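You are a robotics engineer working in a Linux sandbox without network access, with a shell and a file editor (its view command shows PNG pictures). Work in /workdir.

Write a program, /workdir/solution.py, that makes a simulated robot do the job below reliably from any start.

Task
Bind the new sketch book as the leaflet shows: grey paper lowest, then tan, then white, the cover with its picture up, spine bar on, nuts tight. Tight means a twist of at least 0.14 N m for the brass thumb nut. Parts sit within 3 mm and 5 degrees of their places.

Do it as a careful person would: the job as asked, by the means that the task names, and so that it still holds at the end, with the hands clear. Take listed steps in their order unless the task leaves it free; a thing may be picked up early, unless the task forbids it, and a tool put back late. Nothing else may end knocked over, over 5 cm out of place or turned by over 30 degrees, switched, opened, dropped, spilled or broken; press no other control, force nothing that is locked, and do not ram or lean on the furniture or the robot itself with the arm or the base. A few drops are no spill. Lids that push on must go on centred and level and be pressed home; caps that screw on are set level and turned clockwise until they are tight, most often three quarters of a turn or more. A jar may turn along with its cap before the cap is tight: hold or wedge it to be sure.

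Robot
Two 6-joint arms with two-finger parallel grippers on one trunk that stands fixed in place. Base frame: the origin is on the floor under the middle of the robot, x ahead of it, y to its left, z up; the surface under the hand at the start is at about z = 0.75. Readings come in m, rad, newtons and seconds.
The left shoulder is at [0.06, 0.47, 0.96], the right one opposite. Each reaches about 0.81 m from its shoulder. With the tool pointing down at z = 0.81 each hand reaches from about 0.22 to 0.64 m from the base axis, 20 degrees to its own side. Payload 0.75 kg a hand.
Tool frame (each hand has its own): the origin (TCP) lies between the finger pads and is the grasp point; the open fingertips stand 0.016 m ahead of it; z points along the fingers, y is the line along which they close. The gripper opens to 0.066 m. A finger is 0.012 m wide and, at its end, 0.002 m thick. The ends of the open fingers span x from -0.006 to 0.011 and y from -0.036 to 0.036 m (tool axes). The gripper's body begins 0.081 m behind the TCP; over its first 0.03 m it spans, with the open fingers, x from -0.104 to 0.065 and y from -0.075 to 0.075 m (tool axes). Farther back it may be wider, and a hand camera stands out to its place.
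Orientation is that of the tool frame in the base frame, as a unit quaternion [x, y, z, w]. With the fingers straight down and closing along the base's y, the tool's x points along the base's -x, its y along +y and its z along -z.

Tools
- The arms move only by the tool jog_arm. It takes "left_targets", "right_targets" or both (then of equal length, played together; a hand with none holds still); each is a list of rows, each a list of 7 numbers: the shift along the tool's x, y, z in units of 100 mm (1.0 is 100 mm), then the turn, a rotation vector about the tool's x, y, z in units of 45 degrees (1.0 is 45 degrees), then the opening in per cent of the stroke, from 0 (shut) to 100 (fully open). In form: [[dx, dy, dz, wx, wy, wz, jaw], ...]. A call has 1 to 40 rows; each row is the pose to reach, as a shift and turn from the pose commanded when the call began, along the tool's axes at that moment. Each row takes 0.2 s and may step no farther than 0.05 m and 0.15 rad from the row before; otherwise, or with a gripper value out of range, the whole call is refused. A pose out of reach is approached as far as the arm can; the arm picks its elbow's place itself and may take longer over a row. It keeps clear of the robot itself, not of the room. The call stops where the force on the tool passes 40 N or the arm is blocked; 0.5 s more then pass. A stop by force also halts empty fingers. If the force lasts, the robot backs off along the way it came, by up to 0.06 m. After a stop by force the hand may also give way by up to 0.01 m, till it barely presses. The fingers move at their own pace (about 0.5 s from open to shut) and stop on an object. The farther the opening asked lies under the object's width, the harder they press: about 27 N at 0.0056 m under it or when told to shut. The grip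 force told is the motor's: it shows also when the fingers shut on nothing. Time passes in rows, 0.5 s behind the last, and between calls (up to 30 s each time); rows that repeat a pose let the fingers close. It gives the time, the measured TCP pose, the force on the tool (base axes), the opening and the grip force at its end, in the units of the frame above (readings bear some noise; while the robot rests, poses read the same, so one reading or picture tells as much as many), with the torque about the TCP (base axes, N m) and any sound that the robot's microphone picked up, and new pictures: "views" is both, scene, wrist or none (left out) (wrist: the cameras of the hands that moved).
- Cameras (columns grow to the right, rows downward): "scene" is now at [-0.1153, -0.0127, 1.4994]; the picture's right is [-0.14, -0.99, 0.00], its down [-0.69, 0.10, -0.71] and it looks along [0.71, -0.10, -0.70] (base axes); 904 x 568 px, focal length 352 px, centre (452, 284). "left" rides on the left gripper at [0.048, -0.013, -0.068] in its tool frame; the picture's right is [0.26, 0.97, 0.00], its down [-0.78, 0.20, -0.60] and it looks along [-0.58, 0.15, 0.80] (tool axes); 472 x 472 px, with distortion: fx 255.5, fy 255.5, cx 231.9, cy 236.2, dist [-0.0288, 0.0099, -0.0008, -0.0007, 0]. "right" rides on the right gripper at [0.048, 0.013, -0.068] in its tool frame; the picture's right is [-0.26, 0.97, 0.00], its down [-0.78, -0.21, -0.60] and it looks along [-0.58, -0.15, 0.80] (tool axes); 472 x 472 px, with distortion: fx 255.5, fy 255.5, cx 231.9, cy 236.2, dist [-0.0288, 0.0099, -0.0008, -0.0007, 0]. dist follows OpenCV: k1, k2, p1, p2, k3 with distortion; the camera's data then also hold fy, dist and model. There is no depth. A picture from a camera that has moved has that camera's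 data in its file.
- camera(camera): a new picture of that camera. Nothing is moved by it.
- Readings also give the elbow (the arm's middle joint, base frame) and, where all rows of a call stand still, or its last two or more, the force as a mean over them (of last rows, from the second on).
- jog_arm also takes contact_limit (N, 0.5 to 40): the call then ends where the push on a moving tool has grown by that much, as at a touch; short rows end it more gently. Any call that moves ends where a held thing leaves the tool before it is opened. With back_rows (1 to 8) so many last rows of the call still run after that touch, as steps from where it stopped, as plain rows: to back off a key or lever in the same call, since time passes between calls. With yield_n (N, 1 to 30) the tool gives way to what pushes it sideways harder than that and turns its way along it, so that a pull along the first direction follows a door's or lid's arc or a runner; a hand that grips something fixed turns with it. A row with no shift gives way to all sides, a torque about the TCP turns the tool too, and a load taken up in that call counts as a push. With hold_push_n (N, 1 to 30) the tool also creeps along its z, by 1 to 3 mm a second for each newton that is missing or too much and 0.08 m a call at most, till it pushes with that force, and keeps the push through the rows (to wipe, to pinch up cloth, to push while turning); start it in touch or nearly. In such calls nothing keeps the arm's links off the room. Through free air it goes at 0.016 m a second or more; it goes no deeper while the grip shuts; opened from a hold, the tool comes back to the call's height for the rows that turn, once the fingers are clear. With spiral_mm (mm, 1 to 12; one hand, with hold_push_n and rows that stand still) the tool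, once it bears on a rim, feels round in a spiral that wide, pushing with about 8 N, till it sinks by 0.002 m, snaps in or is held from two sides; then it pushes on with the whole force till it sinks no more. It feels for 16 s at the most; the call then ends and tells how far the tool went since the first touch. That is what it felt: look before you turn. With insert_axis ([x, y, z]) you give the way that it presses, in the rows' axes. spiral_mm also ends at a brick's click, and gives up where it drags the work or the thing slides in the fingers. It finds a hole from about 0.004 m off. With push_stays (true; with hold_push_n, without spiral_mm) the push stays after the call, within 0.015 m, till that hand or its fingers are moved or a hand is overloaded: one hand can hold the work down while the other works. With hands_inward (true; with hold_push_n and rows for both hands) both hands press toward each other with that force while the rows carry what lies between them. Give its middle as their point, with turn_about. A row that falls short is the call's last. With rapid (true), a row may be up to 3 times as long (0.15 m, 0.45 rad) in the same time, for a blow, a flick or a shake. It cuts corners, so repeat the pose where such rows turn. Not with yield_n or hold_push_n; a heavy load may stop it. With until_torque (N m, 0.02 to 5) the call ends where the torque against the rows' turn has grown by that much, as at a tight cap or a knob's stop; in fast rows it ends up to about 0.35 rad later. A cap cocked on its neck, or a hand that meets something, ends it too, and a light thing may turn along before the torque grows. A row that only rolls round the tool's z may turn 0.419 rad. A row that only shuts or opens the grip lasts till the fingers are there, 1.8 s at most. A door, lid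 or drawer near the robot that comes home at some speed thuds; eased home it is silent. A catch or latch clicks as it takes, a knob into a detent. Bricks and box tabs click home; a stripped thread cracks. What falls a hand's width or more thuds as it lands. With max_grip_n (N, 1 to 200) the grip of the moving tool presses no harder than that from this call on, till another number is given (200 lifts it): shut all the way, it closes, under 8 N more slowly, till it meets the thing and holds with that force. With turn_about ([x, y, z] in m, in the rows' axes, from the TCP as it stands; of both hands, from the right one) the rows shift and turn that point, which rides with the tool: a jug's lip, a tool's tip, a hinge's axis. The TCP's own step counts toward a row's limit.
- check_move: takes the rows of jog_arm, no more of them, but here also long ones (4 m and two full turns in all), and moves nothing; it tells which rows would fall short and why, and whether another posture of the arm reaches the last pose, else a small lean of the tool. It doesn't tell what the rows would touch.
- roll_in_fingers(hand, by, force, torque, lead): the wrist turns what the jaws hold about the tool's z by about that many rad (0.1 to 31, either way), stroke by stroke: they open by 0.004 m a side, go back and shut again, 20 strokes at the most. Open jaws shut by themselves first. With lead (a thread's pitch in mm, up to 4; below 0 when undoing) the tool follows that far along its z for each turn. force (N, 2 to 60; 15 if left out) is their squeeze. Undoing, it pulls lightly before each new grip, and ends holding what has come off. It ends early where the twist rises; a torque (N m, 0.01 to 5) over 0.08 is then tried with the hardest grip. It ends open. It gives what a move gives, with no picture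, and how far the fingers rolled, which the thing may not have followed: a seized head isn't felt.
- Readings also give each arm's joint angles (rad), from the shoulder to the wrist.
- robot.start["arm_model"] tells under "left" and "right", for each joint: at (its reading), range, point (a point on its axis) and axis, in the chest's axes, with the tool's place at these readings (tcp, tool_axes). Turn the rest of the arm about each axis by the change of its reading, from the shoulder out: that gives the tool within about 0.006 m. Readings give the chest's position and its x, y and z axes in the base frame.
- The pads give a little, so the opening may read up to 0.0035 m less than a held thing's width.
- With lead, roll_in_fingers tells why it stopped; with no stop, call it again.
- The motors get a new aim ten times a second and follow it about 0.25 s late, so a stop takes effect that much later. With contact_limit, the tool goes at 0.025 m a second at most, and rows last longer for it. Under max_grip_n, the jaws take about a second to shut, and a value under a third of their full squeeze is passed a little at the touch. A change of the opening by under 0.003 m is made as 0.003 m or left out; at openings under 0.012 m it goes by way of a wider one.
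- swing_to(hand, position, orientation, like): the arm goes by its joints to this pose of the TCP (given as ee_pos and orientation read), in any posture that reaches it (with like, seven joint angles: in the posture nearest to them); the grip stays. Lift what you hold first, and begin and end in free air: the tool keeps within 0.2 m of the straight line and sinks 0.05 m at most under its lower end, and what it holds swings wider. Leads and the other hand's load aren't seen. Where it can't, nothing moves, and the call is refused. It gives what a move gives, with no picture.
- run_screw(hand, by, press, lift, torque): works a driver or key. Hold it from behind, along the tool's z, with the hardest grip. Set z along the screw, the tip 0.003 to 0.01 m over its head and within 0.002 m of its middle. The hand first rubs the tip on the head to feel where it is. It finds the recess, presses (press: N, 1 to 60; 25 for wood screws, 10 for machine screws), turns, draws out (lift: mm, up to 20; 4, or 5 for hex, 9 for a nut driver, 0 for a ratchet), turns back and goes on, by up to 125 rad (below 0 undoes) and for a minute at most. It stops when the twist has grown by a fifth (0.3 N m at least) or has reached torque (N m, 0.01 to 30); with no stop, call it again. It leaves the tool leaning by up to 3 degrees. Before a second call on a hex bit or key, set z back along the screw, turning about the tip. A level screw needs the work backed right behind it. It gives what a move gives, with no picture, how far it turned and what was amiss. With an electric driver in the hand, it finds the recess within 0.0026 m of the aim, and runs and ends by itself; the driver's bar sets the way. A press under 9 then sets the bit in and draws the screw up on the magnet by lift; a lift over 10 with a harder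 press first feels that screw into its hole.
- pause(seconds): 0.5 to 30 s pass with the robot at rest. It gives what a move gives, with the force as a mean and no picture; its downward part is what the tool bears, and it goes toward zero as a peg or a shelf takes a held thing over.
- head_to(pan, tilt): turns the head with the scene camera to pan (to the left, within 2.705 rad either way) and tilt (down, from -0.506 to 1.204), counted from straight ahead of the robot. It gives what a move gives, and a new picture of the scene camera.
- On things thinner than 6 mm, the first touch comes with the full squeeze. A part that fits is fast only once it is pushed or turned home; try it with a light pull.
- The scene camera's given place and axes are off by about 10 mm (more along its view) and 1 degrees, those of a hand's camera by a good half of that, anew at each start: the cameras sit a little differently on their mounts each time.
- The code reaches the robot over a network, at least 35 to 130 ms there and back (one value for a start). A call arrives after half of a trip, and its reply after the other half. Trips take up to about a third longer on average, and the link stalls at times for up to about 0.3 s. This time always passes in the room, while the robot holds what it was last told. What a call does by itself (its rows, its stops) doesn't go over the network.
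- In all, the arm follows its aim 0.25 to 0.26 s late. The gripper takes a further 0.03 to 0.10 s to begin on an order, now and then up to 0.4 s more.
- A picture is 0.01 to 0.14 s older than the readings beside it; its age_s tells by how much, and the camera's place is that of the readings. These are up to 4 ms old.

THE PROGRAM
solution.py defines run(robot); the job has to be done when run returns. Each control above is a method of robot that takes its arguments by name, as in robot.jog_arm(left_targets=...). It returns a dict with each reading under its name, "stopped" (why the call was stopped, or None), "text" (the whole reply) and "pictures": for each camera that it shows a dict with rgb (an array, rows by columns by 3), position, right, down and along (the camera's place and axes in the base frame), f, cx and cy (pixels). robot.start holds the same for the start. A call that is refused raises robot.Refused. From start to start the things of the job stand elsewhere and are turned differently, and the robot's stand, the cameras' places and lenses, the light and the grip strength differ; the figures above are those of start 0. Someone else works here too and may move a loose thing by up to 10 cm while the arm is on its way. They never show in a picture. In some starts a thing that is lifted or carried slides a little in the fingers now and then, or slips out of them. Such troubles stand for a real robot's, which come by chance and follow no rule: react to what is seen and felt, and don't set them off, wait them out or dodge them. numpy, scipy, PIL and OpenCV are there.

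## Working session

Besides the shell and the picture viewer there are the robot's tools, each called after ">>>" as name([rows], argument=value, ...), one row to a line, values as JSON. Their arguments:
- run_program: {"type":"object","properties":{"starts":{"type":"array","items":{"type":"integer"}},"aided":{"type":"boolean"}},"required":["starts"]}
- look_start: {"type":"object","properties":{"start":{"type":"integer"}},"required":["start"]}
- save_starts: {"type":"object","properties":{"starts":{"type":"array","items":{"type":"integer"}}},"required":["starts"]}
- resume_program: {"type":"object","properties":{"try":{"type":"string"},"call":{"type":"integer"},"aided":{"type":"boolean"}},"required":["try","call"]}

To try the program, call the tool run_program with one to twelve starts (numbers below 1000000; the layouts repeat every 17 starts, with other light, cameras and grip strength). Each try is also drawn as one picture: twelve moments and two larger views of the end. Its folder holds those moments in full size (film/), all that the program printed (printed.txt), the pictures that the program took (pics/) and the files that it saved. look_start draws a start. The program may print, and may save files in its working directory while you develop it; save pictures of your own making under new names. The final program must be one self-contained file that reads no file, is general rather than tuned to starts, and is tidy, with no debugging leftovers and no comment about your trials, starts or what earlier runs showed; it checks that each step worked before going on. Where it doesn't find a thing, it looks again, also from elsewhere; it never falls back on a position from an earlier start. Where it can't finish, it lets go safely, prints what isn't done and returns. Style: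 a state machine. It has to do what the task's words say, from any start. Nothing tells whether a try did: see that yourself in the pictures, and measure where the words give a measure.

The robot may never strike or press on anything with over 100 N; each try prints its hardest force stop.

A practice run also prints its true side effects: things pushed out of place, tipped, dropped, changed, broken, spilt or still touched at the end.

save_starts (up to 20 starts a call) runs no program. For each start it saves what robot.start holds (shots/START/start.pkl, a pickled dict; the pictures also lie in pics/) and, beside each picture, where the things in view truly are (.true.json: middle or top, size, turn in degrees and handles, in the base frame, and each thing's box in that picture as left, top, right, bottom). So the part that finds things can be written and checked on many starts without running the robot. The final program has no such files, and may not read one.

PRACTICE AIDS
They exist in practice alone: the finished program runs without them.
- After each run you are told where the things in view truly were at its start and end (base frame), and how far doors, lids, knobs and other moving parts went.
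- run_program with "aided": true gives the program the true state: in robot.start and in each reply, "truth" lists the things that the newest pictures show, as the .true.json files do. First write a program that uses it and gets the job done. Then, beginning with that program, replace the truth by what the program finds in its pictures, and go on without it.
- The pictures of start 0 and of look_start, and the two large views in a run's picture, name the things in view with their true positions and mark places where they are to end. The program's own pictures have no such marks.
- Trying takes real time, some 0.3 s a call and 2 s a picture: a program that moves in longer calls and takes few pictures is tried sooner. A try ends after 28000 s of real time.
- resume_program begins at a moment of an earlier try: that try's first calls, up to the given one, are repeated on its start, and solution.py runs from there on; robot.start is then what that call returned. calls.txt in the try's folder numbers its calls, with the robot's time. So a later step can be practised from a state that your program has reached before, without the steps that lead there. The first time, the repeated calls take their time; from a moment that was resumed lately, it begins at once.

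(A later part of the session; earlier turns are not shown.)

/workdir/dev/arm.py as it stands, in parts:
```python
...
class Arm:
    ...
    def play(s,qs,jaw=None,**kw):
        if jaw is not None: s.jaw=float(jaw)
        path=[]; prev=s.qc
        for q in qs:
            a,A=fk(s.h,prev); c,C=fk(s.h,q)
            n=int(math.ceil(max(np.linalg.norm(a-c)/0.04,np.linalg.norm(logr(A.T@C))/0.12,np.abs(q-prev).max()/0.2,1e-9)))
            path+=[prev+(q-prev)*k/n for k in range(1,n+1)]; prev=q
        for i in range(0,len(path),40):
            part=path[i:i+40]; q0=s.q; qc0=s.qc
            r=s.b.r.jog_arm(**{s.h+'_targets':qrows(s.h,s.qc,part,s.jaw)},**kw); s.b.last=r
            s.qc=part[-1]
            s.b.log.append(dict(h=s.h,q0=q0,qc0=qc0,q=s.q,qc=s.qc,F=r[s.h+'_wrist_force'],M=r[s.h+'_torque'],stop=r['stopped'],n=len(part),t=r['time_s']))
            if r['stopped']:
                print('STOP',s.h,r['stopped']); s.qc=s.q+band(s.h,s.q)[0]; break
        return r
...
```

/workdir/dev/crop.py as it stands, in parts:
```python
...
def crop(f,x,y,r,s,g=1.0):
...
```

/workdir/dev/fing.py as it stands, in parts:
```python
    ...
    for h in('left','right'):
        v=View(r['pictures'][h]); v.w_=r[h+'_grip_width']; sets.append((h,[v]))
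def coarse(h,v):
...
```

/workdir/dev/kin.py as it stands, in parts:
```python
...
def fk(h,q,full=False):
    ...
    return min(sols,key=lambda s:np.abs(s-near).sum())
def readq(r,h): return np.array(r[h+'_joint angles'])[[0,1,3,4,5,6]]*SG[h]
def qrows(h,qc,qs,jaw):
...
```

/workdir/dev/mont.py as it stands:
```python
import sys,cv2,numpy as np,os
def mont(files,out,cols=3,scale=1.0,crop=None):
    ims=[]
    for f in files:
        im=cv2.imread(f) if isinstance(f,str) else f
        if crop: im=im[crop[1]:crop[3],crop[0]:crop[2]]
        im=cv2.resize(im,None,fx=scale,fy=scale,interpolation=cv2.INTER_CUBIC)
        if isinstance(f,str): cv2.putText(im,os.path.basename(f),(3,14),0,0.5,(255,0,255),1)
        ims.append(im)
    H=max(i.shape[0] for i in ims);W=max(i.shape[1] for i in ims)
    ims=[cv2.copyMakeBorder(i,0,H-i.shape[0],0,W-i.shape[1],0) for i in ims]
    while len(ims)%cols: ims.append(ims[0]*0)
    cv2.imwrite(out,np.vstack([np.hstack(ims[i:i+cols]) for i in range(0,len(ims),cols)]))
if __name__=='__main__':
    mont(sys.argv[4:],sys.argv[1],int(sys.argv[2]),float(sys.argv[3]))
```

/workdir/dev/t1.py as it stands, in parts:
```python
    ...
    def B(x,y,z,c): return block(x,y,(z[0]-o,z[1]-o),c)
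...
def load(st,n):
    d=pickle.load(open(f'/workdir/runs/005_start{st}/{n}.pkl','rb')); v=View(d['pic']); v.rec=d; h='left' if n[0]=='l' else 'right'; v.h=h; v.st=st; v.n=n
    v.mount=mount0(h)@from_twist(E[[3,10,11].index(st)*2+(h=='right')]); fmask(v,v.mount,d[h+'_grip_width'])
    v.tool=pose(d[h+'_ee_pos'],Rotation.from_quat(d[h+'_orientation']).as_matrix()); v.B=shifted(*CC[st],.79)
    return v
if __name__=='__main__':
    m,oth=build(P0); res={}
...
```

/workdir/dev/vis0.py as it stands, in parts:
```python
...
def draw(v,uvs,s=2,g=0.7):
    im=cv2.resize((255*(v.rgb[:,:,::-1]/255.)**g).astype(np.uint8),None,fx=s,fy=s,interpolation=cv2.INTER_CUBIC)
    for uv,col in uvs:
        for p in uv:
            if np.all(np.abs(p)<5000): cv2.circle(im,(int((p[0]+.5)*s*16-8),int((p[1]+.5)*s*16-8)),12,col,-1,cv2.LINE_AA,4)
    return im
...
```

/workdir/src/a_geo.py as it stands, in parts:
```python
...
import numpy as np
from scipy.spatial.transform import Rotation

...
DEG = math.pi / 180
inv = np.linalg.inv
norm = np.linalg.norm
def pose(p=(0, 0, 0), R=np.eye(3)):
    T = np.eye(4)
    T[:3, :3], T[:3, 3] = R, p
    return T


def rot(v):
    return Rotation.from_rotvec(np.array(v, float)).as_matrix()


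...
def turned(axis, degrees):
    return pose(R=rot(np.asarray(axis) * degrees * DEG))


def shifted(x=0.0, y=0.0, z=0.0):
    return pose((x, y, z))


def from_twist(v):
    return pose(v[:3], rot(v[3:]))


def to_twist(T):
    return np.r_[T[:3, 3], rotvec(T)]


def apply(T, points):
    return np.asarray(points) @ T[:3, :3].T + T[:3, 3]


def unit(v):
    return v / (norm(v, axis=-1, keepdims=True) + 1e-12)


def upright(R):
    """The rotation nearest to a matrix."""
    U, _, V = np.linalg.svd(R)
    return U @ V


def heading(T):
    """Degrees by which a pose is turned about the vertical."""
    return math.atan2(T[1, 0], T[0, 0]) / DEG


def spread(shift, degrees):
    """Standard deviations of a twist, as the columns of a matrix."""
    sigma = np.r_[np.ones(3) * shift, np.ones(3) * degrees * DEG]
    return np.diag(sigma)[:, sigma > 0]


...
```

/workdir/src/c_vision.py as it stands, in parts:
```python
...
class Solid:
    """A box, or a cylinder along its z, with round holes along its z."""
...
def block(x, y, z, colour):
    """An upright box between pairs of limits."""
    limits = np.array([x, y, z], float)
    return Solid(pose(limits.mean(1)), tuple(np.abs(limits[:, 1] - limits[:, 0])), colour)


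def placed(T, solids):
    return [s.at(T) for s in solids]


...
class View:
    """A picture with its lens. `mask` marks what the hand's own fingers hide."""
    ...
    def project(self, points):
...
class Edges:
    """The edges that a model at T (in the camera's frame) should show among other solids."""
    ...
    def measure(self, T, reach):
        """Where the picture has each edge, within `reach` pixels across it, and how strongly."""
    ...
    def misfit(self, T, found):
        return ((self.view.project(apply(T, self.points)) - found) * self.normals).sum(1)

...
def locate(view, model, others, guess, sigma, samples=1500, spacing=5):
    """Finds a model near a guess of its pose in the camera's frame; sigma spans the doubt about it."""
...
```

View /workdir/v/a.png

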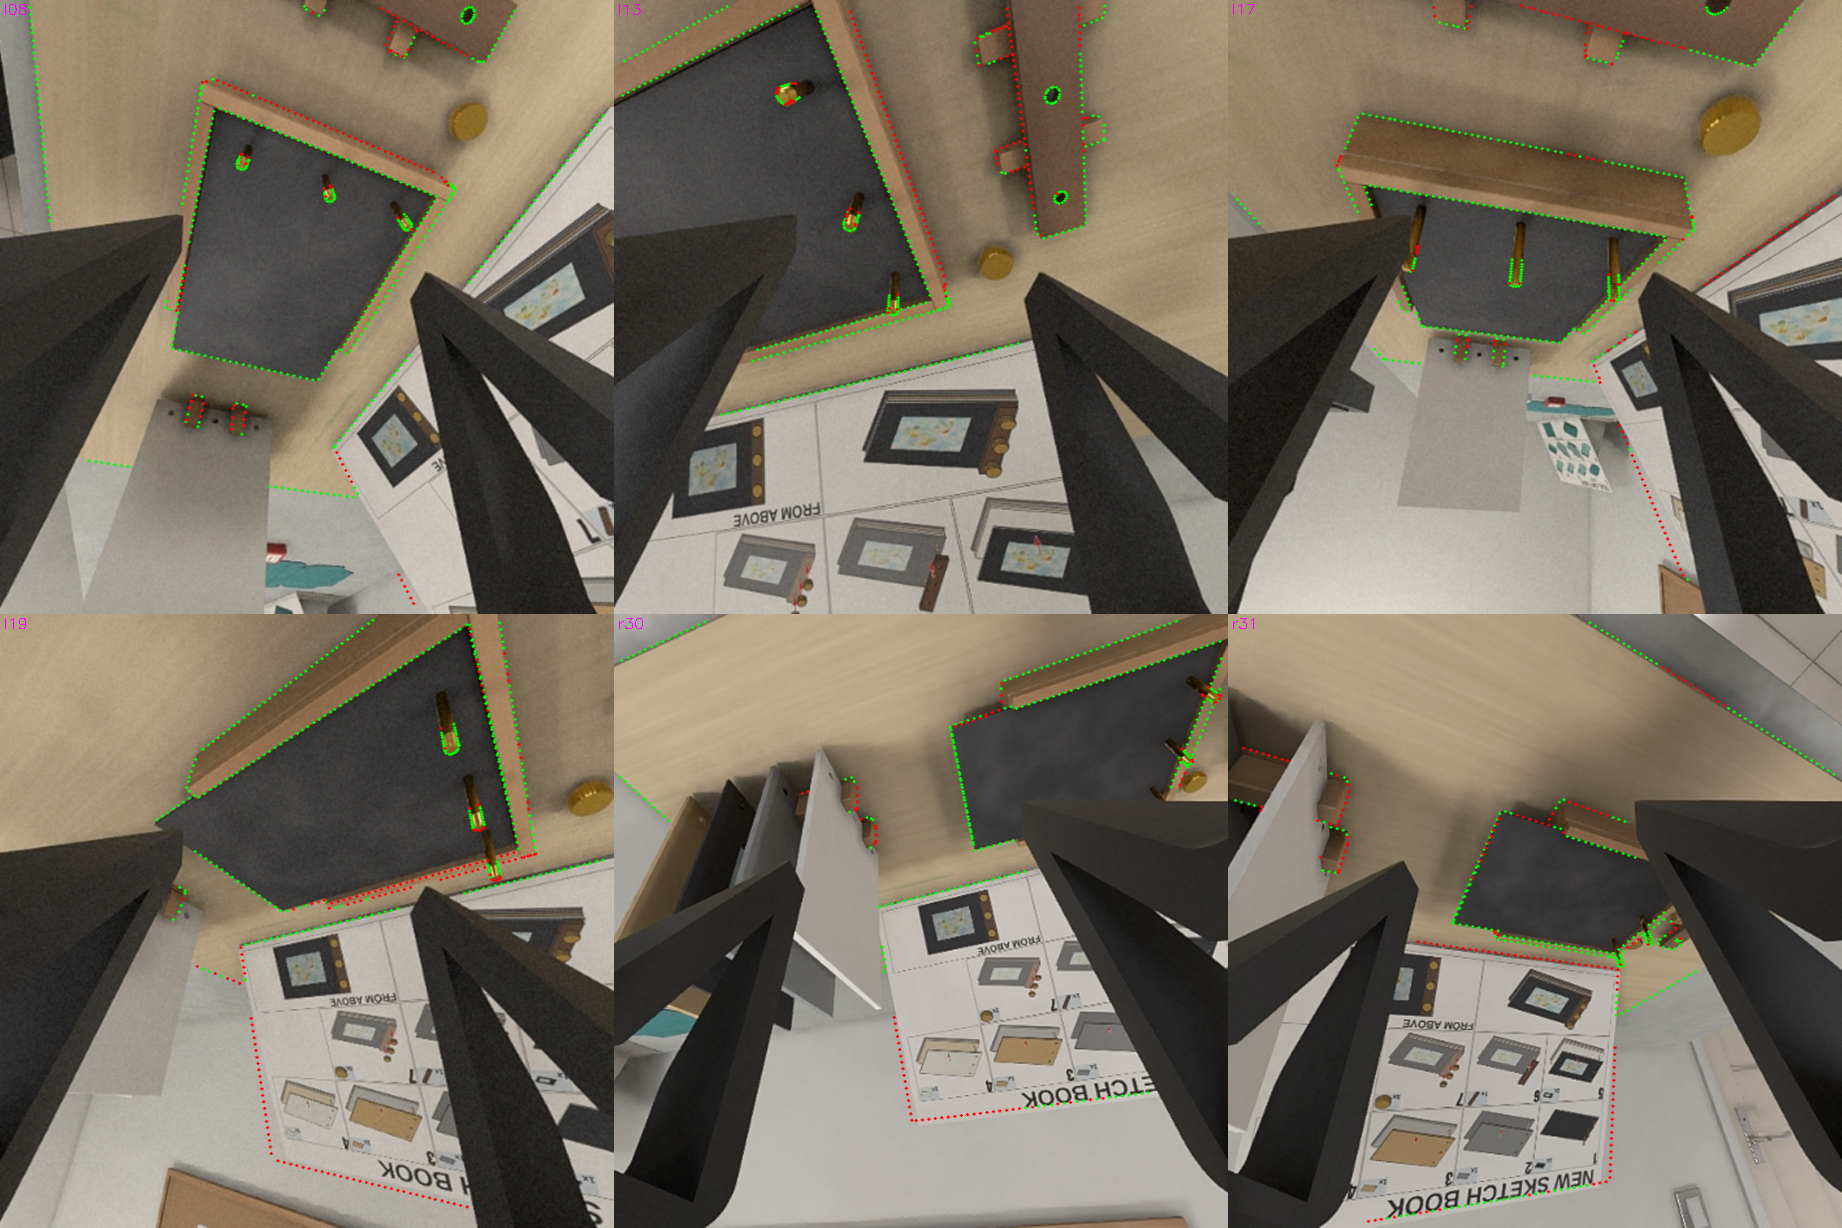

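```bash
cd /workdir; cat > dev/t3.py <<'E'
__name__='x'
exec(open('/workdir/dev/t1.py').read()+open('/workdir/dev/kin.py').read())
from scipy.optimize import least_squares
P,res=pickle.load(open('/workdir/dev/res3.pkl','rb'))
def gr(h,q):
    p,R=fk(h,q); rad=np.array([math.cos(q[0]),math.sin(q[0]),0]); t=R[:,2]@rad
    g3=0.3*math.sin(q[1]+q[2])+0.06*t; return 1.55*0.306*math.sin(q[1]+0.196)+g3,g3,t
for st in(3,10,11):
  for h in('left','right'):
    vs=[(load(*k),T) for k,T in res.items() if k[0]==st and k[1][0]==h[0] and k[1] not in('l19','r31')]
    def r(x,full=False):
        out=[]
        for v,T in vs:
            q=readq(v.rec,h); g2,g3,t=gr(h,q); d=x[:6]+[0,x[6]*g2,x[7]*g3,0,x[8]*t,0]
            Tt=pose(*fk(h,q+d))@v.mount@from_twist(x[9:15])
            e=to_twist(shifted(0,0,-.0)@inv(v.mount)@inv(pose(*fk(h,q+d)))@shifted(*x[15:18])@v.B@inv(T)) if 0 else to_twist(inv(Tt@inv(v.mount))@shifted(*x[15:18])@v.B@inv(T)@inv(v.mount))
            out.append(e/([.0004]*3+[.003]*3))
        if full: return np.array(out)*([.4]*3+[.003/DEG]*3)
        return np.r_[np.ravel(out),x/np.array([.03]*5+[.08]+[.02]*3+[.001]*3+[.005]*3+[.003]*3)]
    x=least_squares(r,np.zeros(18),x_scale=.01).x
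    print(st,h,'off',(x[:6]/DEG).round(2),'sag',(x[6:9]/DEG).round(2),'mount',(x[9:12]*1e3).round(1),(x[12:15]/DEG).round(2),'base',(x[15:]*1e3).round(1),'\n   rms',np.sqrt((r(x,1)**2).mean(0)).round(2))
E
python3 dev/t3.py
```

```text
3 left off [-0.12  0.06  0.28  0.82  0.03 -0.16] sag [-0.16  0.59  0.08] mount [-0.2  1.3  0. ] [-0.24 -0.09 -0.05] base [-1.8  2.1 -0.8] 
   rms [0.45 0.38 0.48 0.13 0.1  0.05]
3 right off [-0.42  0.42 -0.94  1.23 -0.66  4.27] sag [-0.2   0.15 -0.28] mount [ 2.3 -1.3  2.5] [ 0.16 -0.03 -0.16] base [ 5.7  3.  -0.5] 
   rms [0.75 0.33 0.49 0.17 0.35 0.07]
10 left off [-0.14 -0.26  0.15  0.03  0.84 -0.92] sag [-0.    0.53 -0.1 ] mount [-0.5  1.2  0. ] [-0.19 -0.06  0.  ] base [-4.6 -0.6  0.8] 
   rms [0.29 0.31 0.34 0.1  0.1  0.05]
10 right off [-0.12  0.73 -0.94  0.16 -1.44  1.09] sag [ 0.11  1.01 -0.49] mount [ 0.9 -2.1  2.8] [-0.48 -0.   -0.08] base [ 6.5  2.6 -1.9] 
   rms [1.53 0.91 0.36 0.16 0.44 0.11]
11 left off [-0.14  0.01  0.08  0.82 -1.39  3.09] sag [ 0.1   0.2  -0.02] mount [-0.3  1.2  0.2] [-0.42 -0.1  -0.04] base [4.2 1.8 0.3] 
   rms [0.43 0.53 0.37 0.15 0.12 0.06]
11 right off [ 0.33 -0.78  0.14  0.58  0.9   1.75] sag [ 0.54  0.11 -0.02] mount [ 1.8 -0.8  3.5] [ 0.32 -0.21 -0.3 ] base [-7.1  2.5 -2. ] 
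   rms [0.74 0.64 0.48 0.19 0.39 0.09]
```

```bash
cd /workdir/src; cat > d_model.py <<'E'
# ------------------------------------------------------------------ the kit
# The board's frame: origin on the board's top under the middle of the jig,
# x away from the robot, y towards the posts, z up.

WOOD, BEECH, WALNUT = (165, 148, 112), (160, 122, 88), (120, 82, 65)
DARK, BRASS, RUBBER = (50, 50, 56), (150, 115, 30), (45, 45, 45)

TABLE_Z, BACK_Z, WALL_Z, TIP_Z = -0.012, 0.027, 0.0315, 0.060
POST_X, POST_Y, POST_R, HOLE_R = (-0.047, 0.0, 0.047), 0.081, 0.0024, 0.0031
RACK_X, RACK_Z, SLOTS_Y = -0.010, 0.005, (-0.205, -0.250, -0.2935, -0.340)

BOARD = [
    block((-0.170, 0.350), (-0.385, 0.315), (TABLE_Z, 0), WOOD),
    block((-0.0762, 0.0762), (-0.0494, 0.1033), (0, 0.024), BEECH),
    block((-0.0763, 0.0763), (0.0955, 0.1037), (0.024, WALL_Z), BEECH),
    *(block((s * 0.0685, s * 0.0763), (-0.048, 0.1037), (0.024, WALL_Z), BEECH) for s in (-1, 1)),
    *(block((x - 0.005, x + 0.005), (0.150, 0.200), (0, 0.010), BEECH) for x in (-0.034, 0.014)),
]
SURROUNDINGS = [
    block((-0.20, 0.60), (-1.2, 0.6), (-0.04, TABLE_Z), (155, 162, 165)),
    Solid(shifted(0.155, -0.035) @ turned(Y, 23.5) @ shifted(0.001, 0, 0.145), (0.002, 0.42, 0.29), (195, 195, 198)),
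    *(block((x - 0.0067, x + 0.0067), (-0.3535, -0.1915), (0, 0.031), WALNUT) for x in (-0.0335, 0.0135)),
    # the jig's inner faces lie in shadow
    block((-0.0684, 0.0684), (0.0952, 0.0954), (0.024, WALL_Z), DARK),
    *(block((s * 0.0682, s * 0.0684), (-0.048, 0.0954), (0.024, WALL_Z), DARK) for s in (-1, 1)),
    block((-0.0684, 0.0684), (-0.048, 0.0954), (0.024, 0.0242), DARK),
]
BACK_COVER = block((-0.0675, 0.0675), (-0.095, 0.095), (0.024, BACK_Z), DARK)


def posts(low, high):
    return [Solid(shifted(x, POST_Y, (low + high) / 2), (2 * POST_R, 2 * POST_R, high - low), BRASS, True)
            for x in POST_X]


@dataclass
class Part:
    """A flat part with three holes. Its frame: origin under the middle hole, z up, x along the holes."""
    name: str
    size: tuple
    colour: tuple
    hole_y: float              # of the holes, from the part's middle

    @property
    def solid(self):
        holes = tuple((x, self.hole_y, HOLE_R) for x in POST_X)
        return Solid(shifted(0, -self.hole_y, self.size[2] / 2), self.size, self.colour, holes=holes)

    def in_rack(self, slot_y):
        above_foot = self.size[1] / 2 - self.hole_y
        return shifted(RACK_X, slot_y - self.size[2] / 2, RACK_Z + above_foot) @ turned(X, -90)


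GREY = Part("grey paper", (0.131, 0.186, 0.005), (130, 132, 140), 0.081)
TAN = Part("tan paper", (0.131, 0.186, 0.005), (170, 138, 88), 0.081)
WHITE = Part("white paper", (0.131, 0.186, 0.005), (195, 195, 193), 0.081)
COVER = Part("front cover", (0.135, 0.190, 0.003), DARK, 0.081)
BAR = Part("spine bar", (0.135, 0.024, 0.008), WALNUT, 0.0)
PLATES = (GREY, TAN, WHITE, COVER)


class Finger:
    """One finger in the tool's frame, as a convex solid with three edges that show well."""
    CORNERS = np.array([[0.0092, 0, 0.016], [-0.0006, 0, 0.016], [-0.0189, 0.0049, -0.035],
                        [0.0092, 0.002, 0.016], [0.0149, 0.0139, -0.012], [0.0200, 0.0246, -0.037],
                        [0.0200, 0.0051, -0.037], [-0.0189, 0.0246, -0.035]])
    round, colour = False, RUBBER

    def __init__(self, corners):
        self.corners = corners

    @classmethod
    def pair(cls, width):
        return [cls((cls.CORNERS + [0, width / 2, 0]) * [1, side, 1]) for side in (-1, 1)]

    def at(self, T):
        return Finger(apply(T, self.corners))

    def hit(self, rays):
        planes = ConvexHull(self.corners).equations
        towards = rays @ planes[:, :3].T + 1e-12
        reach = -planes[:, 3] / towards
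        depth = np.where(towards < 0, reach, 0).max(1)
        depth[depth > np.where(towards > 0, reach, np.inf).min(1)] = np.inf
        return depth, np.zeros_like(rays)

    def outline(self, eye, step=0.0005):
        points, ways = [], []
        for a, b in self.corners[[[0, 1], [1, 2], [3, 4]]]:
            s = np.arange(2 * step, norm(b - a) - 2 * step, step)
            points.append(a + s[:, None] * unit(b - a))
            ways.append(np.tile(unit(b - a) * step, (len(s), 1)))
        return np.vstack(points), np.vstack(ways), np.zeros(sum(map(len, points)), bool)


E
sed -i 's/^from scipy.spatial.transform import Rotation/from scipy.spatial import ConvexHull\nfrom scipy.spatial.transform import Rotation/' a_geo.py
cat > e_hand.py <<'E'
# ------------------------------------------------------------------ the arms

UPPER_ARM, FOREARM, WRIST = np.array([0.05955, 0, 0.3]), 0.3, 0.1998
LOW = np.array([-3.0, -1.78, 0.06, -3.0, -1.80, -3.0])
HIGH = np.array([3.0, 1.20, 3.05, 3.0, 2.15, 3.0])
STROKE = 0.066
DOWN = turned(Y, 180)


class Trouble(Exception):
    """A step didn't work."""


def forward(q):
    """The tool's pose from the shoulder."""
    upper = rot(Z * q[0]) @ rot(Y * q[1])
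    fore = upper @ rot(Y * q[2])
    R = fore @ rot(Z * q[3]) @ rot(Y * q[4]) @ rot(Z * q[5])
    return pose(upper @ UPPER_ARM + fore[:, 2] * FOREARM + R[:, 2] * WRIST, R)


def backward(T, near):
    """The joint angles for a pose from the shoulder, elbow up, or None."""
    w = T[:3, 3] - T[:3, 2] * WRIST
    upper, kink = norm(UPPER_ARM), math.atan2(UPPER_ARM[0], UPPER_ARM[2])
    cosine = (w @ w - upper ** 2 - FOREARM ** 2) / (2 * upper * FOREARM)
    if abs(cosine) > 0.995:
        return None
    bend = math.acos(cosine)
    waist = math.atan2(w[1], w[0])
    lift = (math.atan2(norm(w[:2]), w[2]) - kink
            - math.atan2(FOREARM * math.sin(bend), upper + FOREARM * cosine))
    M = (rot(Z * waist) @ rot(Y * (lift + bend + kink))).T @ T[:3, :3]
    both = [np.array([waist, lift, bend + kink, math.atan2(s * M[1, 2], s * M[0, 2]),
                      s * math.acos(np.clip(M[2, 2], -1, 1)), math.atan2(s * M[2, 1], -s * M[2, 0])])
            for s in (1, -1)]
    return min(both, key=lambda q: np.abs(q - near).sum())


def loads(q):
    """Lever arms of the arm's weight at the shoulder, the elbow and the wrist."""
    wrist = forward(q)[:2, 2] @ [math.cos(q[0]), math.sin(q[0])]
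    elbow = 0.3 * math.sin(q[1] + q[2]) + 0.06 * wrist
    return np.array([0.474 * math.sin(q[1] + 0.196) + elbow, elbow, wrist])


def dead_band(q):
    """By how much a resting joint's command exceeds its reading: the middle and half the width."""
    shoulder, elbow, _ = loads(q)
    return (np.array([0, -0.037 * shoulder - 0.003, -0.017 * elbow, 0, 0, 0]),
            np.array([0.002, 0.005 + 0.024 * abs(shoulder), 0.003 + 0.012 * abs(elbow), 0.003, 0.004, 0.002]))


def between(A, B, step, turn):
    """Poses along the straight way from A to B, without A."""
    twist = to_twist(inv(A) @ B)
    n = max(1, math.ceil(max(norm(twist[:3]) / step, norm(twist[3:]) / turn)))
    return [A @ from_twist(twist * k / n) for k in range(1, n + 1)]


class Link:
    """The robot with its newest readings."""

    def __init__(self, robot):
        self.robot, self.now = robot, dict(robot.start)

    def call(self, name, **arguments):
        try:
            reply = getattr(self.robot, name)(**arguments)
        except self.robot.Refused as refusal:
            raise Trouble(f"{name} was refused: {refusal}")
        self.now.update(reply)
        return reply

    def view(self, camera):
        return View(self.call("camera", camera=camera)["pictures"][camera])


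class Hand:
    """One arm. It is moved in the board's frame and learns its own errors from its camera.

    The errors are a Kalman filter's state: the joints' offsets, their sag, the
    board's place and the camera's seat.
    """
    JOINTS, SAG, BOARD, SEAT = slice(0, 6), slice(6, 9), slice(9, 15), slice(15, 21)

    def __init__(self, link, side):
        self.link, self.side = link, side
        s = 1 if side == "left" else -1
        self.signs = np.array([-s, 1, 1, -s, 1, -s])
        self.shoulder = shifted(0.06, 0.47 * s, 0.96)
        along, right = np.array([-0.5764, 0.153 * s, 0.8027]), np.array([0.2562 * s, 0.9666, 0])
        self.seat = pose((0.0476, -0.0127 * s, -0.068), upright(np.c_[right, np.cross(along, right), along]))
        self.board = np.eye(4)
        self.errors = np.zeros(21)
        self.doubt = np.diag(np.r_[np.array([0.5, 0.7, 0.7, 1.2, 1.2, 3.5, 0.5, 0.5, 0.3]) * DEG,
                                   0.012, 0.012, 0.003, np.array([0.15, 0.15, 1.2]) * DEG,
                                   0.004, 0.004, 0.006, np.full(3, 0.35 * DEG)] ** 2)
        self.command = self.angles + (dead_band(self.angles)[0] if link.now["time_s"] else 0)
        self.jaw = min(100.0, self.width / STROKE * 100)

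    # ---- where it is

    @property
    def angles(self):
        return np.array(self.link.now[self.side + "_joint angles"])[[0, 1, 3, 4, 5, 6]] * self.signs

    @property
    def width(self):
        return self.link.now[self.side + "_grip_width"]

    def bent(self, q, errors):
        return errors[self.JOINTS] + np.insert(errors[self.SAG] * loads(q), [0, 2, 3], 0)

    def root(self, errors):
        return inv(self.board @ from_twist(errors[self.BOARD])) @ self.shoulder

    def tool_at(self, q, errors):
        return self.root(errors) @ forward(q + self.bent(q, errors))

    @property
    def tool(self):
        return self.tool_at(self.angles, self.errors)

    @property
    def mount(self):
        return self.seat @ from_twist(self.errors[self.SEAT])

    @property
    def camera(self):
        return self.tool @ self.mount

    def solve(self, T, near):
        """The readings at which the tool truly has the pose T, or None."""
        q = backward(inv(self.root(self.errors)) @ T, near)
        if q is None:
            return None
        q = q - self.bent(q, self.errors)
        return q if (q > LOW).all() and (q < HIGH).all() else None

    def reaches(self, T):
        return self.solve(T, np.array([0, 0, 1.5, 0, 1.5, 0])) is not None

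    # ---- what it sees

    def look(self):
        view = self.link.view(self.side)
        view.up = self.camera[2, :3]
        for finger in placed(inv(self.mount), Finger.pair(self.width)):
            corners = finger.corners[:, :2] / np.maximum(finger.corners[:, 2:], 0.004) * view.focal + view.centre
            tip = corners[:2].mean(0)
            outline = np.vstack([corners, tip + 4 * (corners[[2, 5]] - tip)])
            cv2.fillConvexPoly(view.mask, cv2.convexHull(outline.astype(np.int32)), 1)
        view.mask = cv2.dilate(view.mask, np.ones((9, 9), np.uint8))
        return view

    def _slopes(self, predict):
        T = predict(self.errors)
        return T, np.array([to_twist(inv(T) @ predict(self.errors + 1e-5 * e)) / 1e-5 for e in np.eye(21)]).T

    def _learn(self, view, model, others, predict, samples, least):
        """Locates a model whose pose in the camera's frame depends on the errors, and updates these."""
        guess, J = self._slopes(predict)
        sigma = np.linalg.cholesky(2 * J @ self.doubt @ J.T + np.diag([0.0007] * 3 + [0.1 * DEG] * 3) ** 2)
        fit = locate(view, model, others, guess, sigma, samples)
        if fit.share < least or fit.count < 40:
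            return False
        before = self.errors.copy()
        for _ in range(2):
            T, J = self._slopes(predict)
            doubt = inv(inv(self.doubt) + J.T @ fit.information @ J)
            miss = to_twist(inv(T) @ fit.place) + J @ (self.errors - before)
            self.errors = before + doubt @ J.T @ fit.information @ miss
        self.doubt = doubt
        return True

    def learn_seat(self, view, scenery):
        """Finds the camera's seat from the fingers' edges."""
        mask, view.mask = view.mask, np.zeros_like(view.mask)
        found = self._learn(view, Finger.pair(self.width), placed(inv(self.camera), scenery),
                            lambda errors: inv(self.seat @ from_twist(errors[self.SEAT])), 3000, 0.6)
        view.mask = mask
        return found

    def learn_place(self, view, model, scenery, samples=600):
        """Finds the hand's true pose from a picture of things whose place on the board is known."""
        q = self.angles
        return self._learn(view, model, placed(inv(self.camera), scenery), lambda errors: inv(
            self.tool_at(q, errors) @ self.seat @ from_twist(errors[self.SEAT])), samples, 0.4)

    def find(self, view, model, scenery, guess, sigma, samples=600, spacing=5):
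        """Locates a thing near a guess; the fit's pose is in the board's frame."""
        back = inv(self.camera)
        fit = locate(view, model, placed(back, scenery), back @ guess, sigma, samples, spacing)
        fit.place = self.camera @ fit.place
        return fit

    # ---- how it moves

    def play(self, commands, **options):
        """Sends joint commands as rows. Returns why the move was stopped, or None."""
        path, last = [], self.command
        for q in commands:
            twist = to_twist(inv(forward(last)) @ forward(q))
            n = max(1, math.ceil(max(norm(twist[:3]) / 0.045, norm(twist[3:]) / 0.135, np.abs(q - last).max() / 0.2)))
            path += [last + (q - last) * k / n for k in range(1, n + 1)]
            last = q
        for first in range(0, len(path), 40):
            chunk, back = path[first:first + 40], inv(forward(self.command))
            rows = [[*map(float, to_twist(back @ forward(q)) * np.repeat([10, 4 / math.pi], 3)), float(self.jaw)]
                    for q in chunk]
            stopped = self.link.call("jog_arm", **{self.side + "_targets": rows}, **options)["stopped"]
            self.doubt[self.JOINTS, self.JOINTS] += np.diag(np.minimum(np.abs(chunk[-1] - self.command), 0.1) * 0.02) ** 2
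            self.command = chunk[-1]
            if stopped:
                self.forget_command()
                return stopped
        return None

    def forget_command(self):
        self.command = self.angles + dead_band(self.angles)[0]

    def drive(self, path, **options):
        """Goes through joint angles, with each command set beyond the joint's friction."""
        commands, last, lead = [], self.angles, self.command - self.angles
        for q in path:
            middle, half = dead_band(q)
            lead = np.where(np.abs(q - last) > 0.0016, middle + np.sign(q - last) * half, lead)
            commands.append(q + lead)
            last = q
        return self.play(commands, **options)

    def plan(self, poses, step):
        path, here = [self.angles], self.tool
        for goal in poses:
            for T in between(here, goal, step, step * 3.3):
                path.append(self.solve(T, path[-1]))
                if path[-1] is None:
                    raise Trouble(f"the {self.side} hand can't reach {np.round(T[:3, 3], 3)}")
            here = goal
        return path[1:]

    def move(self, *poses, step=0.035, opening=None, **options):
        """Moves the tool along straight lines through poses."""
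        if opening is not None:
            self.jaw = min(100.0, opening / STROKE * 100)
        stopped = self.drive(self.plan(poses, step), **options)
        if stopped:
            raise Trouble(f"the {self.side} arm was stopped: {stopped}")

    def settle(self, T, within=0.001, tries=3):
        """Corrects the pose until the tool is at T."""
        for _ in range(tries):
            miss = to_twist(inv(self.tool) @ T)
            if norm(miss[:3]) < within and norm(miss[3:]) < 8 * within:
                return
            self.move(T, step=0.01)

    def grip(self, opening, rows=3, **options):
        self.jaw = min(100.0, opening / STROKE * 100)
        self.play([self.command] * rows, **options)


E
cat > /workdir/dev/lib.py <<'E'
import sys,pickle,json,time,glob,os
sys.path.insert(0,'/workdir/dev')
from mont import mont
for f_ in sorted(glob.glob('/workdir/src/[a-y]_*.py')): exec(compile(open(f_).read(),f_,'exec'))
exec(open('/workdir/dev/draw.py').read())
E
cat > /workdir/dev/draw.py <<'E'
np.set_printoptions(precision=4,suppress=True,linewidth=170)
def drawv(v,sets,s=1.5,g=0.8,label=''):
    im=cv2.resize((255*(v.rgb[:,:,::-1]/255.)**g).astype(np.uint8),None,fx=s,fy=s,interpolation=cv2.INTER_CUBIC)
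    for uv,col in sets:
        for p in uv:
            if np.all(np.abs(p)<5000): cv2.circle(im,(int((p[0]+.5)*s*16-8),int((p[1]+.5)*s*16-8)),12,col,-1,cv2.LINE_AA,4)
    cv2.putText(im,label,(3,14),0,0.5,(255,0,255),1)
    return im
def overlay(v,T,model,others=(),spacing=5):
    e=Edges(v,T,model,others,spacing)
    if len(e.points)==0: return []
    f,st=e.measure(T,2); ok=(np.abs(e.misfit(T,f))<.9)&(st>5); uv=v.project(apply(T,e.points))
    return [(uv[ok],(0,255,0)),(uv[~ok],(0,0,255))]
def tw(T):
    t=to_twist(T); return '[%s mm %s deg]'%(' '.join('%.1f'%x for x in t[:3]*1000),' '.join('%.1f'%x for x in t[3:]/DEG))
E
cat > /workdir/dev/t4.py <<'E'
exec(open('/workdir/dev/lib.py').read())
class R: pass
def hand(side,c):
    r=R(); r.start=pickle.load(open('/workdir/shots/0/start.pkl','rb')); h=Hand(Link(r),side); h.board=shifted(*c,.762); return h
def grasp(part,phi,flip=False):
    w,l,t=part.size; f=phi*DEG
    z=np.array([math.sin(f),math.cos(f),0]); y=Z*(-1 if flip else 1)
    return pose((-w/2+.008,-part.hole_y-l/2+.016,t/2),np.c_[np.cross(y,z),y,z])
for phi in(55,65,75):
  for flip in (0,):
    print('phi',phi,flip)
    for c in((.425,-.095),(.525,.005),(.425,.055),(.475,-.045)):
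        h=hand('right',c); G=grasp(TAN,phi,flip); q=np.array([0,0,1.5,0,1.5,0.]); out=[]
        for T in(TAN.in_rack(-.34)@G@shifted(0,0,-.05),TAN.in_rack(-.34)@G,shifted(0,0,.21)@TAN.in_rack(-.34)@G,shifted(0,-.02,.11)@turned(X,-45)@G,shifted(0,.081,.06)@turned(X,-9)@G):
            q2=h.solve(T,q); q=q2 if q2 is not None else q; out.append(None if q2 is None else np.round(q/DEG).astype(int))
        print(c,*out)
E
cd /workdir; python3 dev/t4.py
```

```text
phi 55 0
(0.425, -0.095) [ 21 -45 161 -60  20  71] [  15  -27  159 -119   14  128] [ 15 -43 125 -17  45  21] [ 49 -12 144  53 -26  10] [ 52  36 142  18 -83  82]
(0.525, 0.005) [ 35 -11 139 -86  28 107] [  30   -1  135 -102   25  121] [ 30 -17 107 -36  44  46] [ 47  11 115  62 -22  -1] [ 50  43 112  17 -61  75]
(0.425, 0.055) [ 63 -17 145 -73  50 113] [ 54  -8 143 -85  42 121] [ 54 -25 114 -49  62  67] [  65    9  118 -100   36  171] [ 67  42 114  36 -65  69]
(0.475, -0.045) [ 31 -26 152 -83  25 101] [  25  -13  148 -111   22  127] [ 25 -30 118 -30  44  37] [ 48   0 130  55 -24   8] [ 51  38 127  17 -71  79]
phi 65 0
(0.425, -0.095) [ 26 -44 169  72 -25 -58] [ 17 -23 165  31 -30 -20] [ 17 -47 132 -28  33  31] [ 56  -7 145  59 -43  10] [ 60  38 138  35 -83  79]
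(0.525, 0.005) [ 38  -8 146  66 -38 -43] [ 32   2 140  54 -36 -34] [  32  -19  115  125  -36 -116] [ 52  14 115  62 -36   2] [ 54  45 108  34 -63  67]
(0.425, 0.055) [ 69 -12 150 -87  58 133] [  58   -4  147 -100   51  140] [ 58 -26 121 -63  59  80] None [ 71  45 109  51 -68  61]
(0.475, -0.045) [ 35 -22 159  65 -35 -43] [ 27  -9 153  45 -36 -27] [  27  -33  125  133  -34 -127] [ 53   4 131  58 -40   8] [ 57  40 124  33 -73  73]
phi 75 0
(0.425, -0.095) None [ 19 -12 170  22 -54  -9] [ 19 -50 140 -50  24  53] [ 61  -1 143  63 -58  13] [ 65  39 133  51 -83  76]
(0.525, 0.005) [ 41  -1 151  52 -54 -24] [ 33   7 143  43 -52 -20] [ 33 -20 122  99 -33 -91] [ 55  19 113  64 -50   4] [ 58  48 103  49 -67  60]
(0.425, 0.055) [ 73  -3 153 -97  69 150] [  61    3  150 -110   64  154] [ 61 -27 128 -79  59  94] None [  74   48  101 -116   73 -126]
(0.475, -0.045) [ 39 -12 164  48 -54 -21] [ 29  -2 157  35 -54 -14] [  29  -34  133  106  -29 -100] [ 58   9 129  62 -54   9] [ 61  42 119  48 -75  68]
```

```bash
cd /workdir; cat > dev/z_debug.py <<'E'
import pickle,time,os
np.set_printoptions(precision=4,suppress=True,linewidth=170)
def tw(T):
    t=to_twist(T); return '[%s | %s]'%(' '.join('%.1f'%x for x in t[:3]*1000),' '.join('%.1f'%x for x in t[3:]/DEG))
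DBG=dict(n=0,fits=[],link=None,moves=[])
_view=Link.view
def view_(self,camera):
    v=_view(self,camera); DBG['n']+=1; v.n=DBG['n']; v.cam=camera; DBG['link']=self; return v
Link.view=view_
_call=Link.call
def call_(self,name,**kw):
    DBG['calls']=DBG.get('calls',0)+1
    r=_call(self,name,**kw)
    if r.get('stopped'): print('   STOPPED',name,r['stopped'])
    if name in('roll_in_fingers',) or 'hold_push_n' in kw or 'until_torque' in kw: print('   TEXT',' | '.join(l for l in r['text'].split('\n') if not l.startswith(('left_','right_','chest','head','time')))[:600])
    if 'sound' in r['text'] or 'heard' in r['text']: print('   SOUND',[l for l in r['text'].split('\n') if 'sound' in l or 'heard' in l])
    return r
Link.call=call_
_locate=locate
def plain(s): return (s.corners,) if isinstance(s,Finger) else (s.place,s.size,s.colour,s.round,s.holes)
def locate(view,model,others,guess,sigma,*a,**k):
    fit=_locate(view,model,others,guess,sigma,*a,**k)
    n=getattr(view,'n',0)
    if not hasattr(view,'saved'):
        view.saved=True; pickle.dump(dict(rgb=view.rgb,focal=view.focal,centre=view.centre,dist=view.dist,told=view.told,up=view.up),open('v%03d.pkl'%n,'wb'))
    DBG['fits'].append(dict(n=n,model=[plain(s) for s in model],others=[plain(s) for s in others],guess=guess,sigma=sigma,place=fit.place.copy(),share=fit.share,mask=np.packbits(view.mask),a=a,k=k))
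    if DBG.get('verbose',True): print('    fit %d v%d %s %d solids share %.2f n %d cost %.1f moved %s'%(len(DBG['fits'])-1,n,getattr(view,'cam','')[:1],len(model),fit.share,fit.count,fit.cost,tw(inv(guess)@fit.place)))
    return fit
_play=Hand.play
def play_(self,commands,**o):
    q0,c0=self.angles,self.command.copy(); r=_play(self,commands,**o)
    DBG['moves'].append(dict(side=self.side,q0=q0,c0=c0,q=self.angles,c=self.command.copy(),n=len(commands),t=self.link.now['time_s'],w=self.width)); return r
Hand.play=play_
def dump():
    pickle.dump(DBG['fits'],open('fits.pkl','wb')); pickle.dump(DBG['moves'],open('moves.pkl','wb'))
def say(*a): print('[%d %.0fs]'%(DBG.get('calls',0),DBG['link'].now['time_s'] if DBG['link'] else 0),*a)
E
cat > dev/show.py <<'E'
# show.py run cols scale fit-numbers (a-b ranges) ; vN shows the raw view
exec(open('/workdir/dev/lib.py').read())
def unplain(t): return Finger(t[0]) if len(t)==1 else Solid(*t)
def getview(d,n):
    p=pickle.load(open('%s/v%03d.pkl'%(d,n),'rb')); v=View.__new__(View); v.__dict__.update(p); v._blurred={}; v.mask=np.zeros(v.rgb.shape[:2],np.uint8); return v
def getfit(d,fits,k):
    f=fits[k]; v=getview(d,f['n']); v.mask=np.unpackbits(f['mask'])[:v.mask.size].reshape(v.mask.shape)
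    return v,[unplain(t) for t in f['model']],[unplain(t) for t in f['others']],f
def rundir(s): return sorted(glob.glob('/workdir/runs/%s*'%s))[0] if not os.path.isdir('/workdir/runs/'+s) else '/workdir/runs/'+s
if __name__=='__main__':
    d=rundir(sys.argv[1]); fits=pickle.load(open(d+'/fits.pkl','rb')); ims=[]; s=float(sys.argv[3]); crop=None
    for a in sys.argv[4:]:
        if a[0]=='c': crop=[int(int(x)*s) for x in a[1:].split(',')]; continue
        raw=a[0]=='v'; a=a.lstrip('v'); lo,hi=(a.split('-')*2)[:2]
        for k in range(int(lo),int(hi)+1):
            if raw: im=drawv(getview(d,k),[],s); lab='v%d'%k
            else: v,m,o,f=getfit(d,fits,k); im=drawv(v,overlay(v,f['place'],m,o),s); lab='%d v%d %.2f'%(k,f['n'],f['share'])
            if crop: im=im[crop[1]:crop[3],crop[0]:crop[2]].copy()
            cv2.putText(im,lab,(3,14),0,0.5,(255,0,255),1); ims.append(im)
    mont(ims,'/workdir/v/a.png',int(sys.argv[2]))
E
cat > dev/mk.sh <<'E'
#!/bin/bash
cd /workdir; cat src/[a-y]_*.py "$@" > solution.py
E
cat > dev/x1.py <<'E'

def level(T): return shifted(*T[:3,3])@turned(Z,heading(T))
def swing(hand,T,near=None):
    q=hand.solve(T,hand.angles if near is None else np.array(near,float))
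    hand.drive([q])
def run(robot):
    try: go(robot)
    finally: dump()
def go(robot):
    link=Link(robot); L=Hand(link,'left'); R=Hand(link,'right')
    for h,s in((L,1),(R,-1)):
        T=h.tool; T[2,3]=max(T[2,3],1.06)
        h.move(T,shifted(.32,.58*s,1.06)@DOWN,opening=STROKE)
    link.call('head_to',pan=0.,tilt=.9)
    v=link.view('scene'); G=inv(v.told)@shifted(.475,0,.762)
    model=BOARD+[BACK_COVER]
    fit=locate(v,model,placed(G,SURROUNDINGS),G,spread([.05,.07,.01],[1,1,4]),8000,3)
    B=v.told@fit.place; tilt=rot(np.cross(B[:3,2],Z)); p=v.told[:3,3]+tilt@(B[:3,3]-v.told[:3,3])
    B=shifted(p[0],p[1],.762)@turned(Z,heading(B)); say('board',tw(B))
    for h in(L,R):
        h.board=B; v=h.look(); say(h.side,'seat',h.learn_seat(v,[block((-2,2),(-2,2),(-.1,-.012),(150,150,150))]),h.errors[15:])
    rack=[p.solid.at(p.in_rack(y)) for p,y in zip((WHITE,GREY,COVER,TAN),SLOTS_Y)]
    scenery=SURROUNDINGS+rack+posts(BACK_Z,.048)
    model=BOARD+[BACK_COVER]+posts(.048,TIP_Z)
    def cal(h,T,n=600):
        h.move(T); v=h.look(); ok=h.learn_place(v,model,scenery,n); say(h.side,'place',ok,tw(inv(T)@h.tool),(h.errors[:9]/DEG).round(1),(h.errors[9:12]*1e3).round(1)); return v
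    cal(R,shifted(-.14,-.14,.28)@turned(Y,-15)@DOWN,6000)
    cal(R,shifted(-.12,-.12,.28)@turned(Z,50)@turned(Y,-10)@DOWN)
    v=cal(R,shifted(-.14,-.27,.28)@DOWN)
    found={}
    for p,y in zip((WHITE,GREY,COVER,TAN),SLOTS_Y):
        f=R.find(v,[p.solid],SURROUNDINGS+BOARD+[s for s in rack if s.colour!=p.colour],p.in_rack(y),spread([.003,.001,.001],[1.5,.7,.7]))
        found[p.name]=f.place; say(p.name,tw(inv(p.in_rack(y))@f.place))
    cal(L,shifted(-.06,.12,.238)@DOWN,6000)
    cal(L,shifted(-.02,.11,.17)@turned(Z,-40)@DOWN)
    WATCH=shifted(0.005,.085,.14)@turned(Z,-90)@turned(Y,-15)@DOWN
    L.move(WATCH); cal(L,WATCH)
    part=GREY; w,l,t=part.size; f=65*DEG; z=np.array([math.sin(f),math.cos(f),0])
    G=pose((-w/2+.008,-part.hole_y-l/2+.016,t/2),np.c_[np.cross(Z,z),Z,z])
    grasp=found[part.name]@G
    R.jaw=45
    swing(R,shifted(0,0,.08)@grasp@shifted(0,0,-.05),[0,0,2.5,1,-.6,-.6]); say('swing',R.angles,R.command)
    R.move(grasp@shifted(0,0,-.045)); R.settle(grasp@shifted(0,0,-.045)); v=R.look()
    f=R.find(v,[part.solid],SURROUNDINGS+BOARD+[s for s in rack if s.colour!=part.colour],found[part.name],spread([.003,.002,.002],[1,.7,.7])); say('close',tw(inv(found[part.name])@f.place))
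    R.move(grasp,step=.015); R.settle(grasp); say('at grasp',tw(inv(grasp)@R.tool)); 
    R.grip(0); say('width',R.width,link.now['right_finger_force']); v=R.look(); R.find(v,[part.solid],SURROUNDINGS+BOARD,found[part.name],spread(.002,1))
    G=inv(found[part.name])@R.tool
    R.move(shifted(0,0,.04)@grasp,step=.01); R.move(shifted(0,0,.215)@grasp,step=.025); say('lifted',R.width,R.angles,R.command)
    v=R.look(); f=R.find(v,[part.solid],[],R.tool@inv(G),spread(.002,2)); link.view('scene')
    R.move(shifted(-.01,-.12,.23)@turned(X,-70)@G,shifted(0,-.0,.11)@turned(X,-40)@G,step=.025); say('way',R.width,R.angles,R.command)
    scenery=SURROUNDINGS+BOARD+[BACK_COVER]+posts(BACK_Z,TIP_Z)+[s for s in rack if s.colour!=part.colour]
    def watch(sig):
        v=L.look(); g=R.tool@inv(G); f=L.find(v,[part.solid],scenery,g,sig); say('plate',tw(f.place),'vs arm',tw(inv(g)@f.place)); return f.place
    P=watch(spread(.008,3)); G=inv(P)@R.tool
    for goal in(shifted(0,.05,.085)@turned(X,-15),shifted(0,.081,.072)@turned(X,-9),shifted(0,.081,.066)@turned(X,-9),shifted(0,.081,.064)@turned(X,-9),shifted(0,.081,.064)@turned(X,-9),shifted(0,.081,.060)@turned(X,-9),shifted(0,.081,.056)@turned(X,-9),shifted(0,.081,.052)@turned(X,-9)):
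        R.move(goal@G,step=.015); say('goal',tw(goal),'arm miss',tw(inv(goal)@R.tool@inv(G))); P=watch(spread(.003,1.5)); G=inv(P)@R.tool
    link.view('scene'); link.view('right')
E
dev/mk.sh dev/z_debug.py dev/x1.py
```

```text
(no output)
```

>>> run_program(starts=[3])

```text
start 3: the program crashed; ended at 30 s after 20 calls; force stops 0; side effects: none; picture: runs/006_start3/film.png
truly, at the start (base frame, m): back cover with posts middle [0.475, 0.055, 0.804], turned -90.0 degrees; grey paper block middle [0.465, -0.195, 0.86], turned 164.0 degrees; tan paper block middle [0.465, -0.285, 0.86], turned 144.0 degrees; white paper block middle [0.465, -0.15, 0.86], turned 151.0 degrees; front cover with daisies middle [0.465, -0.238, 0.863], turned 90.0 degrees; spine bar middle [0.465, 0.23, 0.776], turned -90.0 degrees; brass thumb nut middle [0.35, 0.334, 0.769], turned -21.0 degrees; brass thumb nut middle [0.342, 0.218, 0.769], turned -161.0 degrees; brass thumb nut middle [0.311, 0.311, 0.769], turned -99.0 degrees; binding drawing board middle [0.565, 0.02, 0.773], turned -90.0 degrees; leaflet middle [0.722, 0.02, 0.895], turned -90.0 degrees
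truly, at the end (base frame, m): back cover with posts middle [0.475, 0.055, 0.804], turned -90.0 degrees; grey paper block middle [0.465, -0.195, 0.86], turned 164.0 degrees; tan paper block middle [0.465, -0.285, 0.86], turned 144.0 degrees; white paper block middle [0.465, -0.15, 0.86], turned 151.0 degrees; front cover with daisies middle [0.465, -0.238, 0.863], turned 90.0 degrees; spine bar middle [0.465, 0.23, 0.776], turned -90.0 degrees; brass thumb nut middle [0.35, 0.334, 0.769], turned -21.0 degrees; brass thumb nut middle [0.342, 0.218, 0.769], turned -161.0 degrees; brass thumb nut middle [0.311, 0.311, 0.769], turned -99.0 degrees; binding drawing board middle [0.565, 0.02, 0.773], turned -90.0 degrees; leaflet middle [0.722, 0.02, 0.895], turned -90.0 degrees
]
    fit 10 v7 l 11 solids share 0.77 n 312 cost 1.5 moved [-4.6 -23.0 7.8 | -0.9 0.7 -0.7]
[14 23s] left place True [2.2 16.9 -7.5 | -0.1 -1.3 -0.8] [ 0.1  0.1  0.2  1.1 -0.3 -0.6  0.   0.  -0. ] [  3.9 -13.1   1. ]
    fit 11 v8 l 11 solids share 0.65 n 234 cost 1.5 moved [1.8 3.4 -1.3 | 0.4 -0.1 -0.1]
[16 26s] left place True [2.8 -1.2 -10.7 | 0.6 -0.9 -0.4] [ 0.1  0.1  0.3  0.8 -0.  -0.9 -0.   0.  -0. ] [  6.4 -14.4   0.7]
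    fit 12 v9 l 11 solids share 0.79 n 285 cost 0.2 moved [0.6 0.7 -0.3 | 0.0 -0.1 0.0]
[19 30s] left place True [-3.8 1.8 -8.2 | -0.6 -0.7 0.0] [ 0.   0.   0.3  0.8  0.1 -1.  -0.1  0.   0. ] [  6.3 -14.3   0.6]
Traceback (most recent call last):
  File "solution.py", line 502, in call
    reply = getattr(self.robot, name)(**arguments)
Refused: row 1 steps farther than a row can; nothing moved

During handling of the above exception, another exception occurred:

Traceback (most recent call last):
  File "solution.py", line 739, in run
    try: go(robot)
         ~~^^^^^^^
  File "solution.py", line 774, in go
    swing(R,shifted(0,0,.08)@grasp@shifted(0,0,-.05),[0,0,2.5,1,-.6,-.6]); say('swing',R.angles,R.command)
    ~~~~~^^^^^^^^^^^^^^^^^^^^^^^^^^^^^^^^^^^^^^^^^^^^^^^^^^^^^^^^^^^^^^^^
  File "solution.py", line 737, in swing
    hand.drive([q])
    ~~~~~~~~~~^^^^^
  File "solution.py", line 664, in drive
    return self.play(commands, **options)
           ~~~~~~~~~^^^^^^^^^^^^^^^^^^^^^
  File "solution.py", line 727, in play_
    q0,c0=self.angles,self.command.copy(); r=_play(self,commands,**o)
                                             ~~~~~^^^^^^^^^^^^^^^^^^^
  File "solution.py", line 645, in play
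    stopped = self.link.call("jog_arm", **{self.side + "_targets": rows}, **options)["stopped"]
              ~~~~~~~~~~~~~~^^^^^^^^^^^^^^^^^^^^^^^^^^^^^^^^^^^^^^^^^^^^^^^^^^^^^^^^
  File "solution.py", line 709, in call_
    r=_call(self,name,**kw)
  File "solution.py", line 504, in call
    raise Trouble(f"{name} was refused: {refusal}")
<run_path>.Trouble: jog_arm was refused: row 1 steps farther than a row can; nothing moved
```

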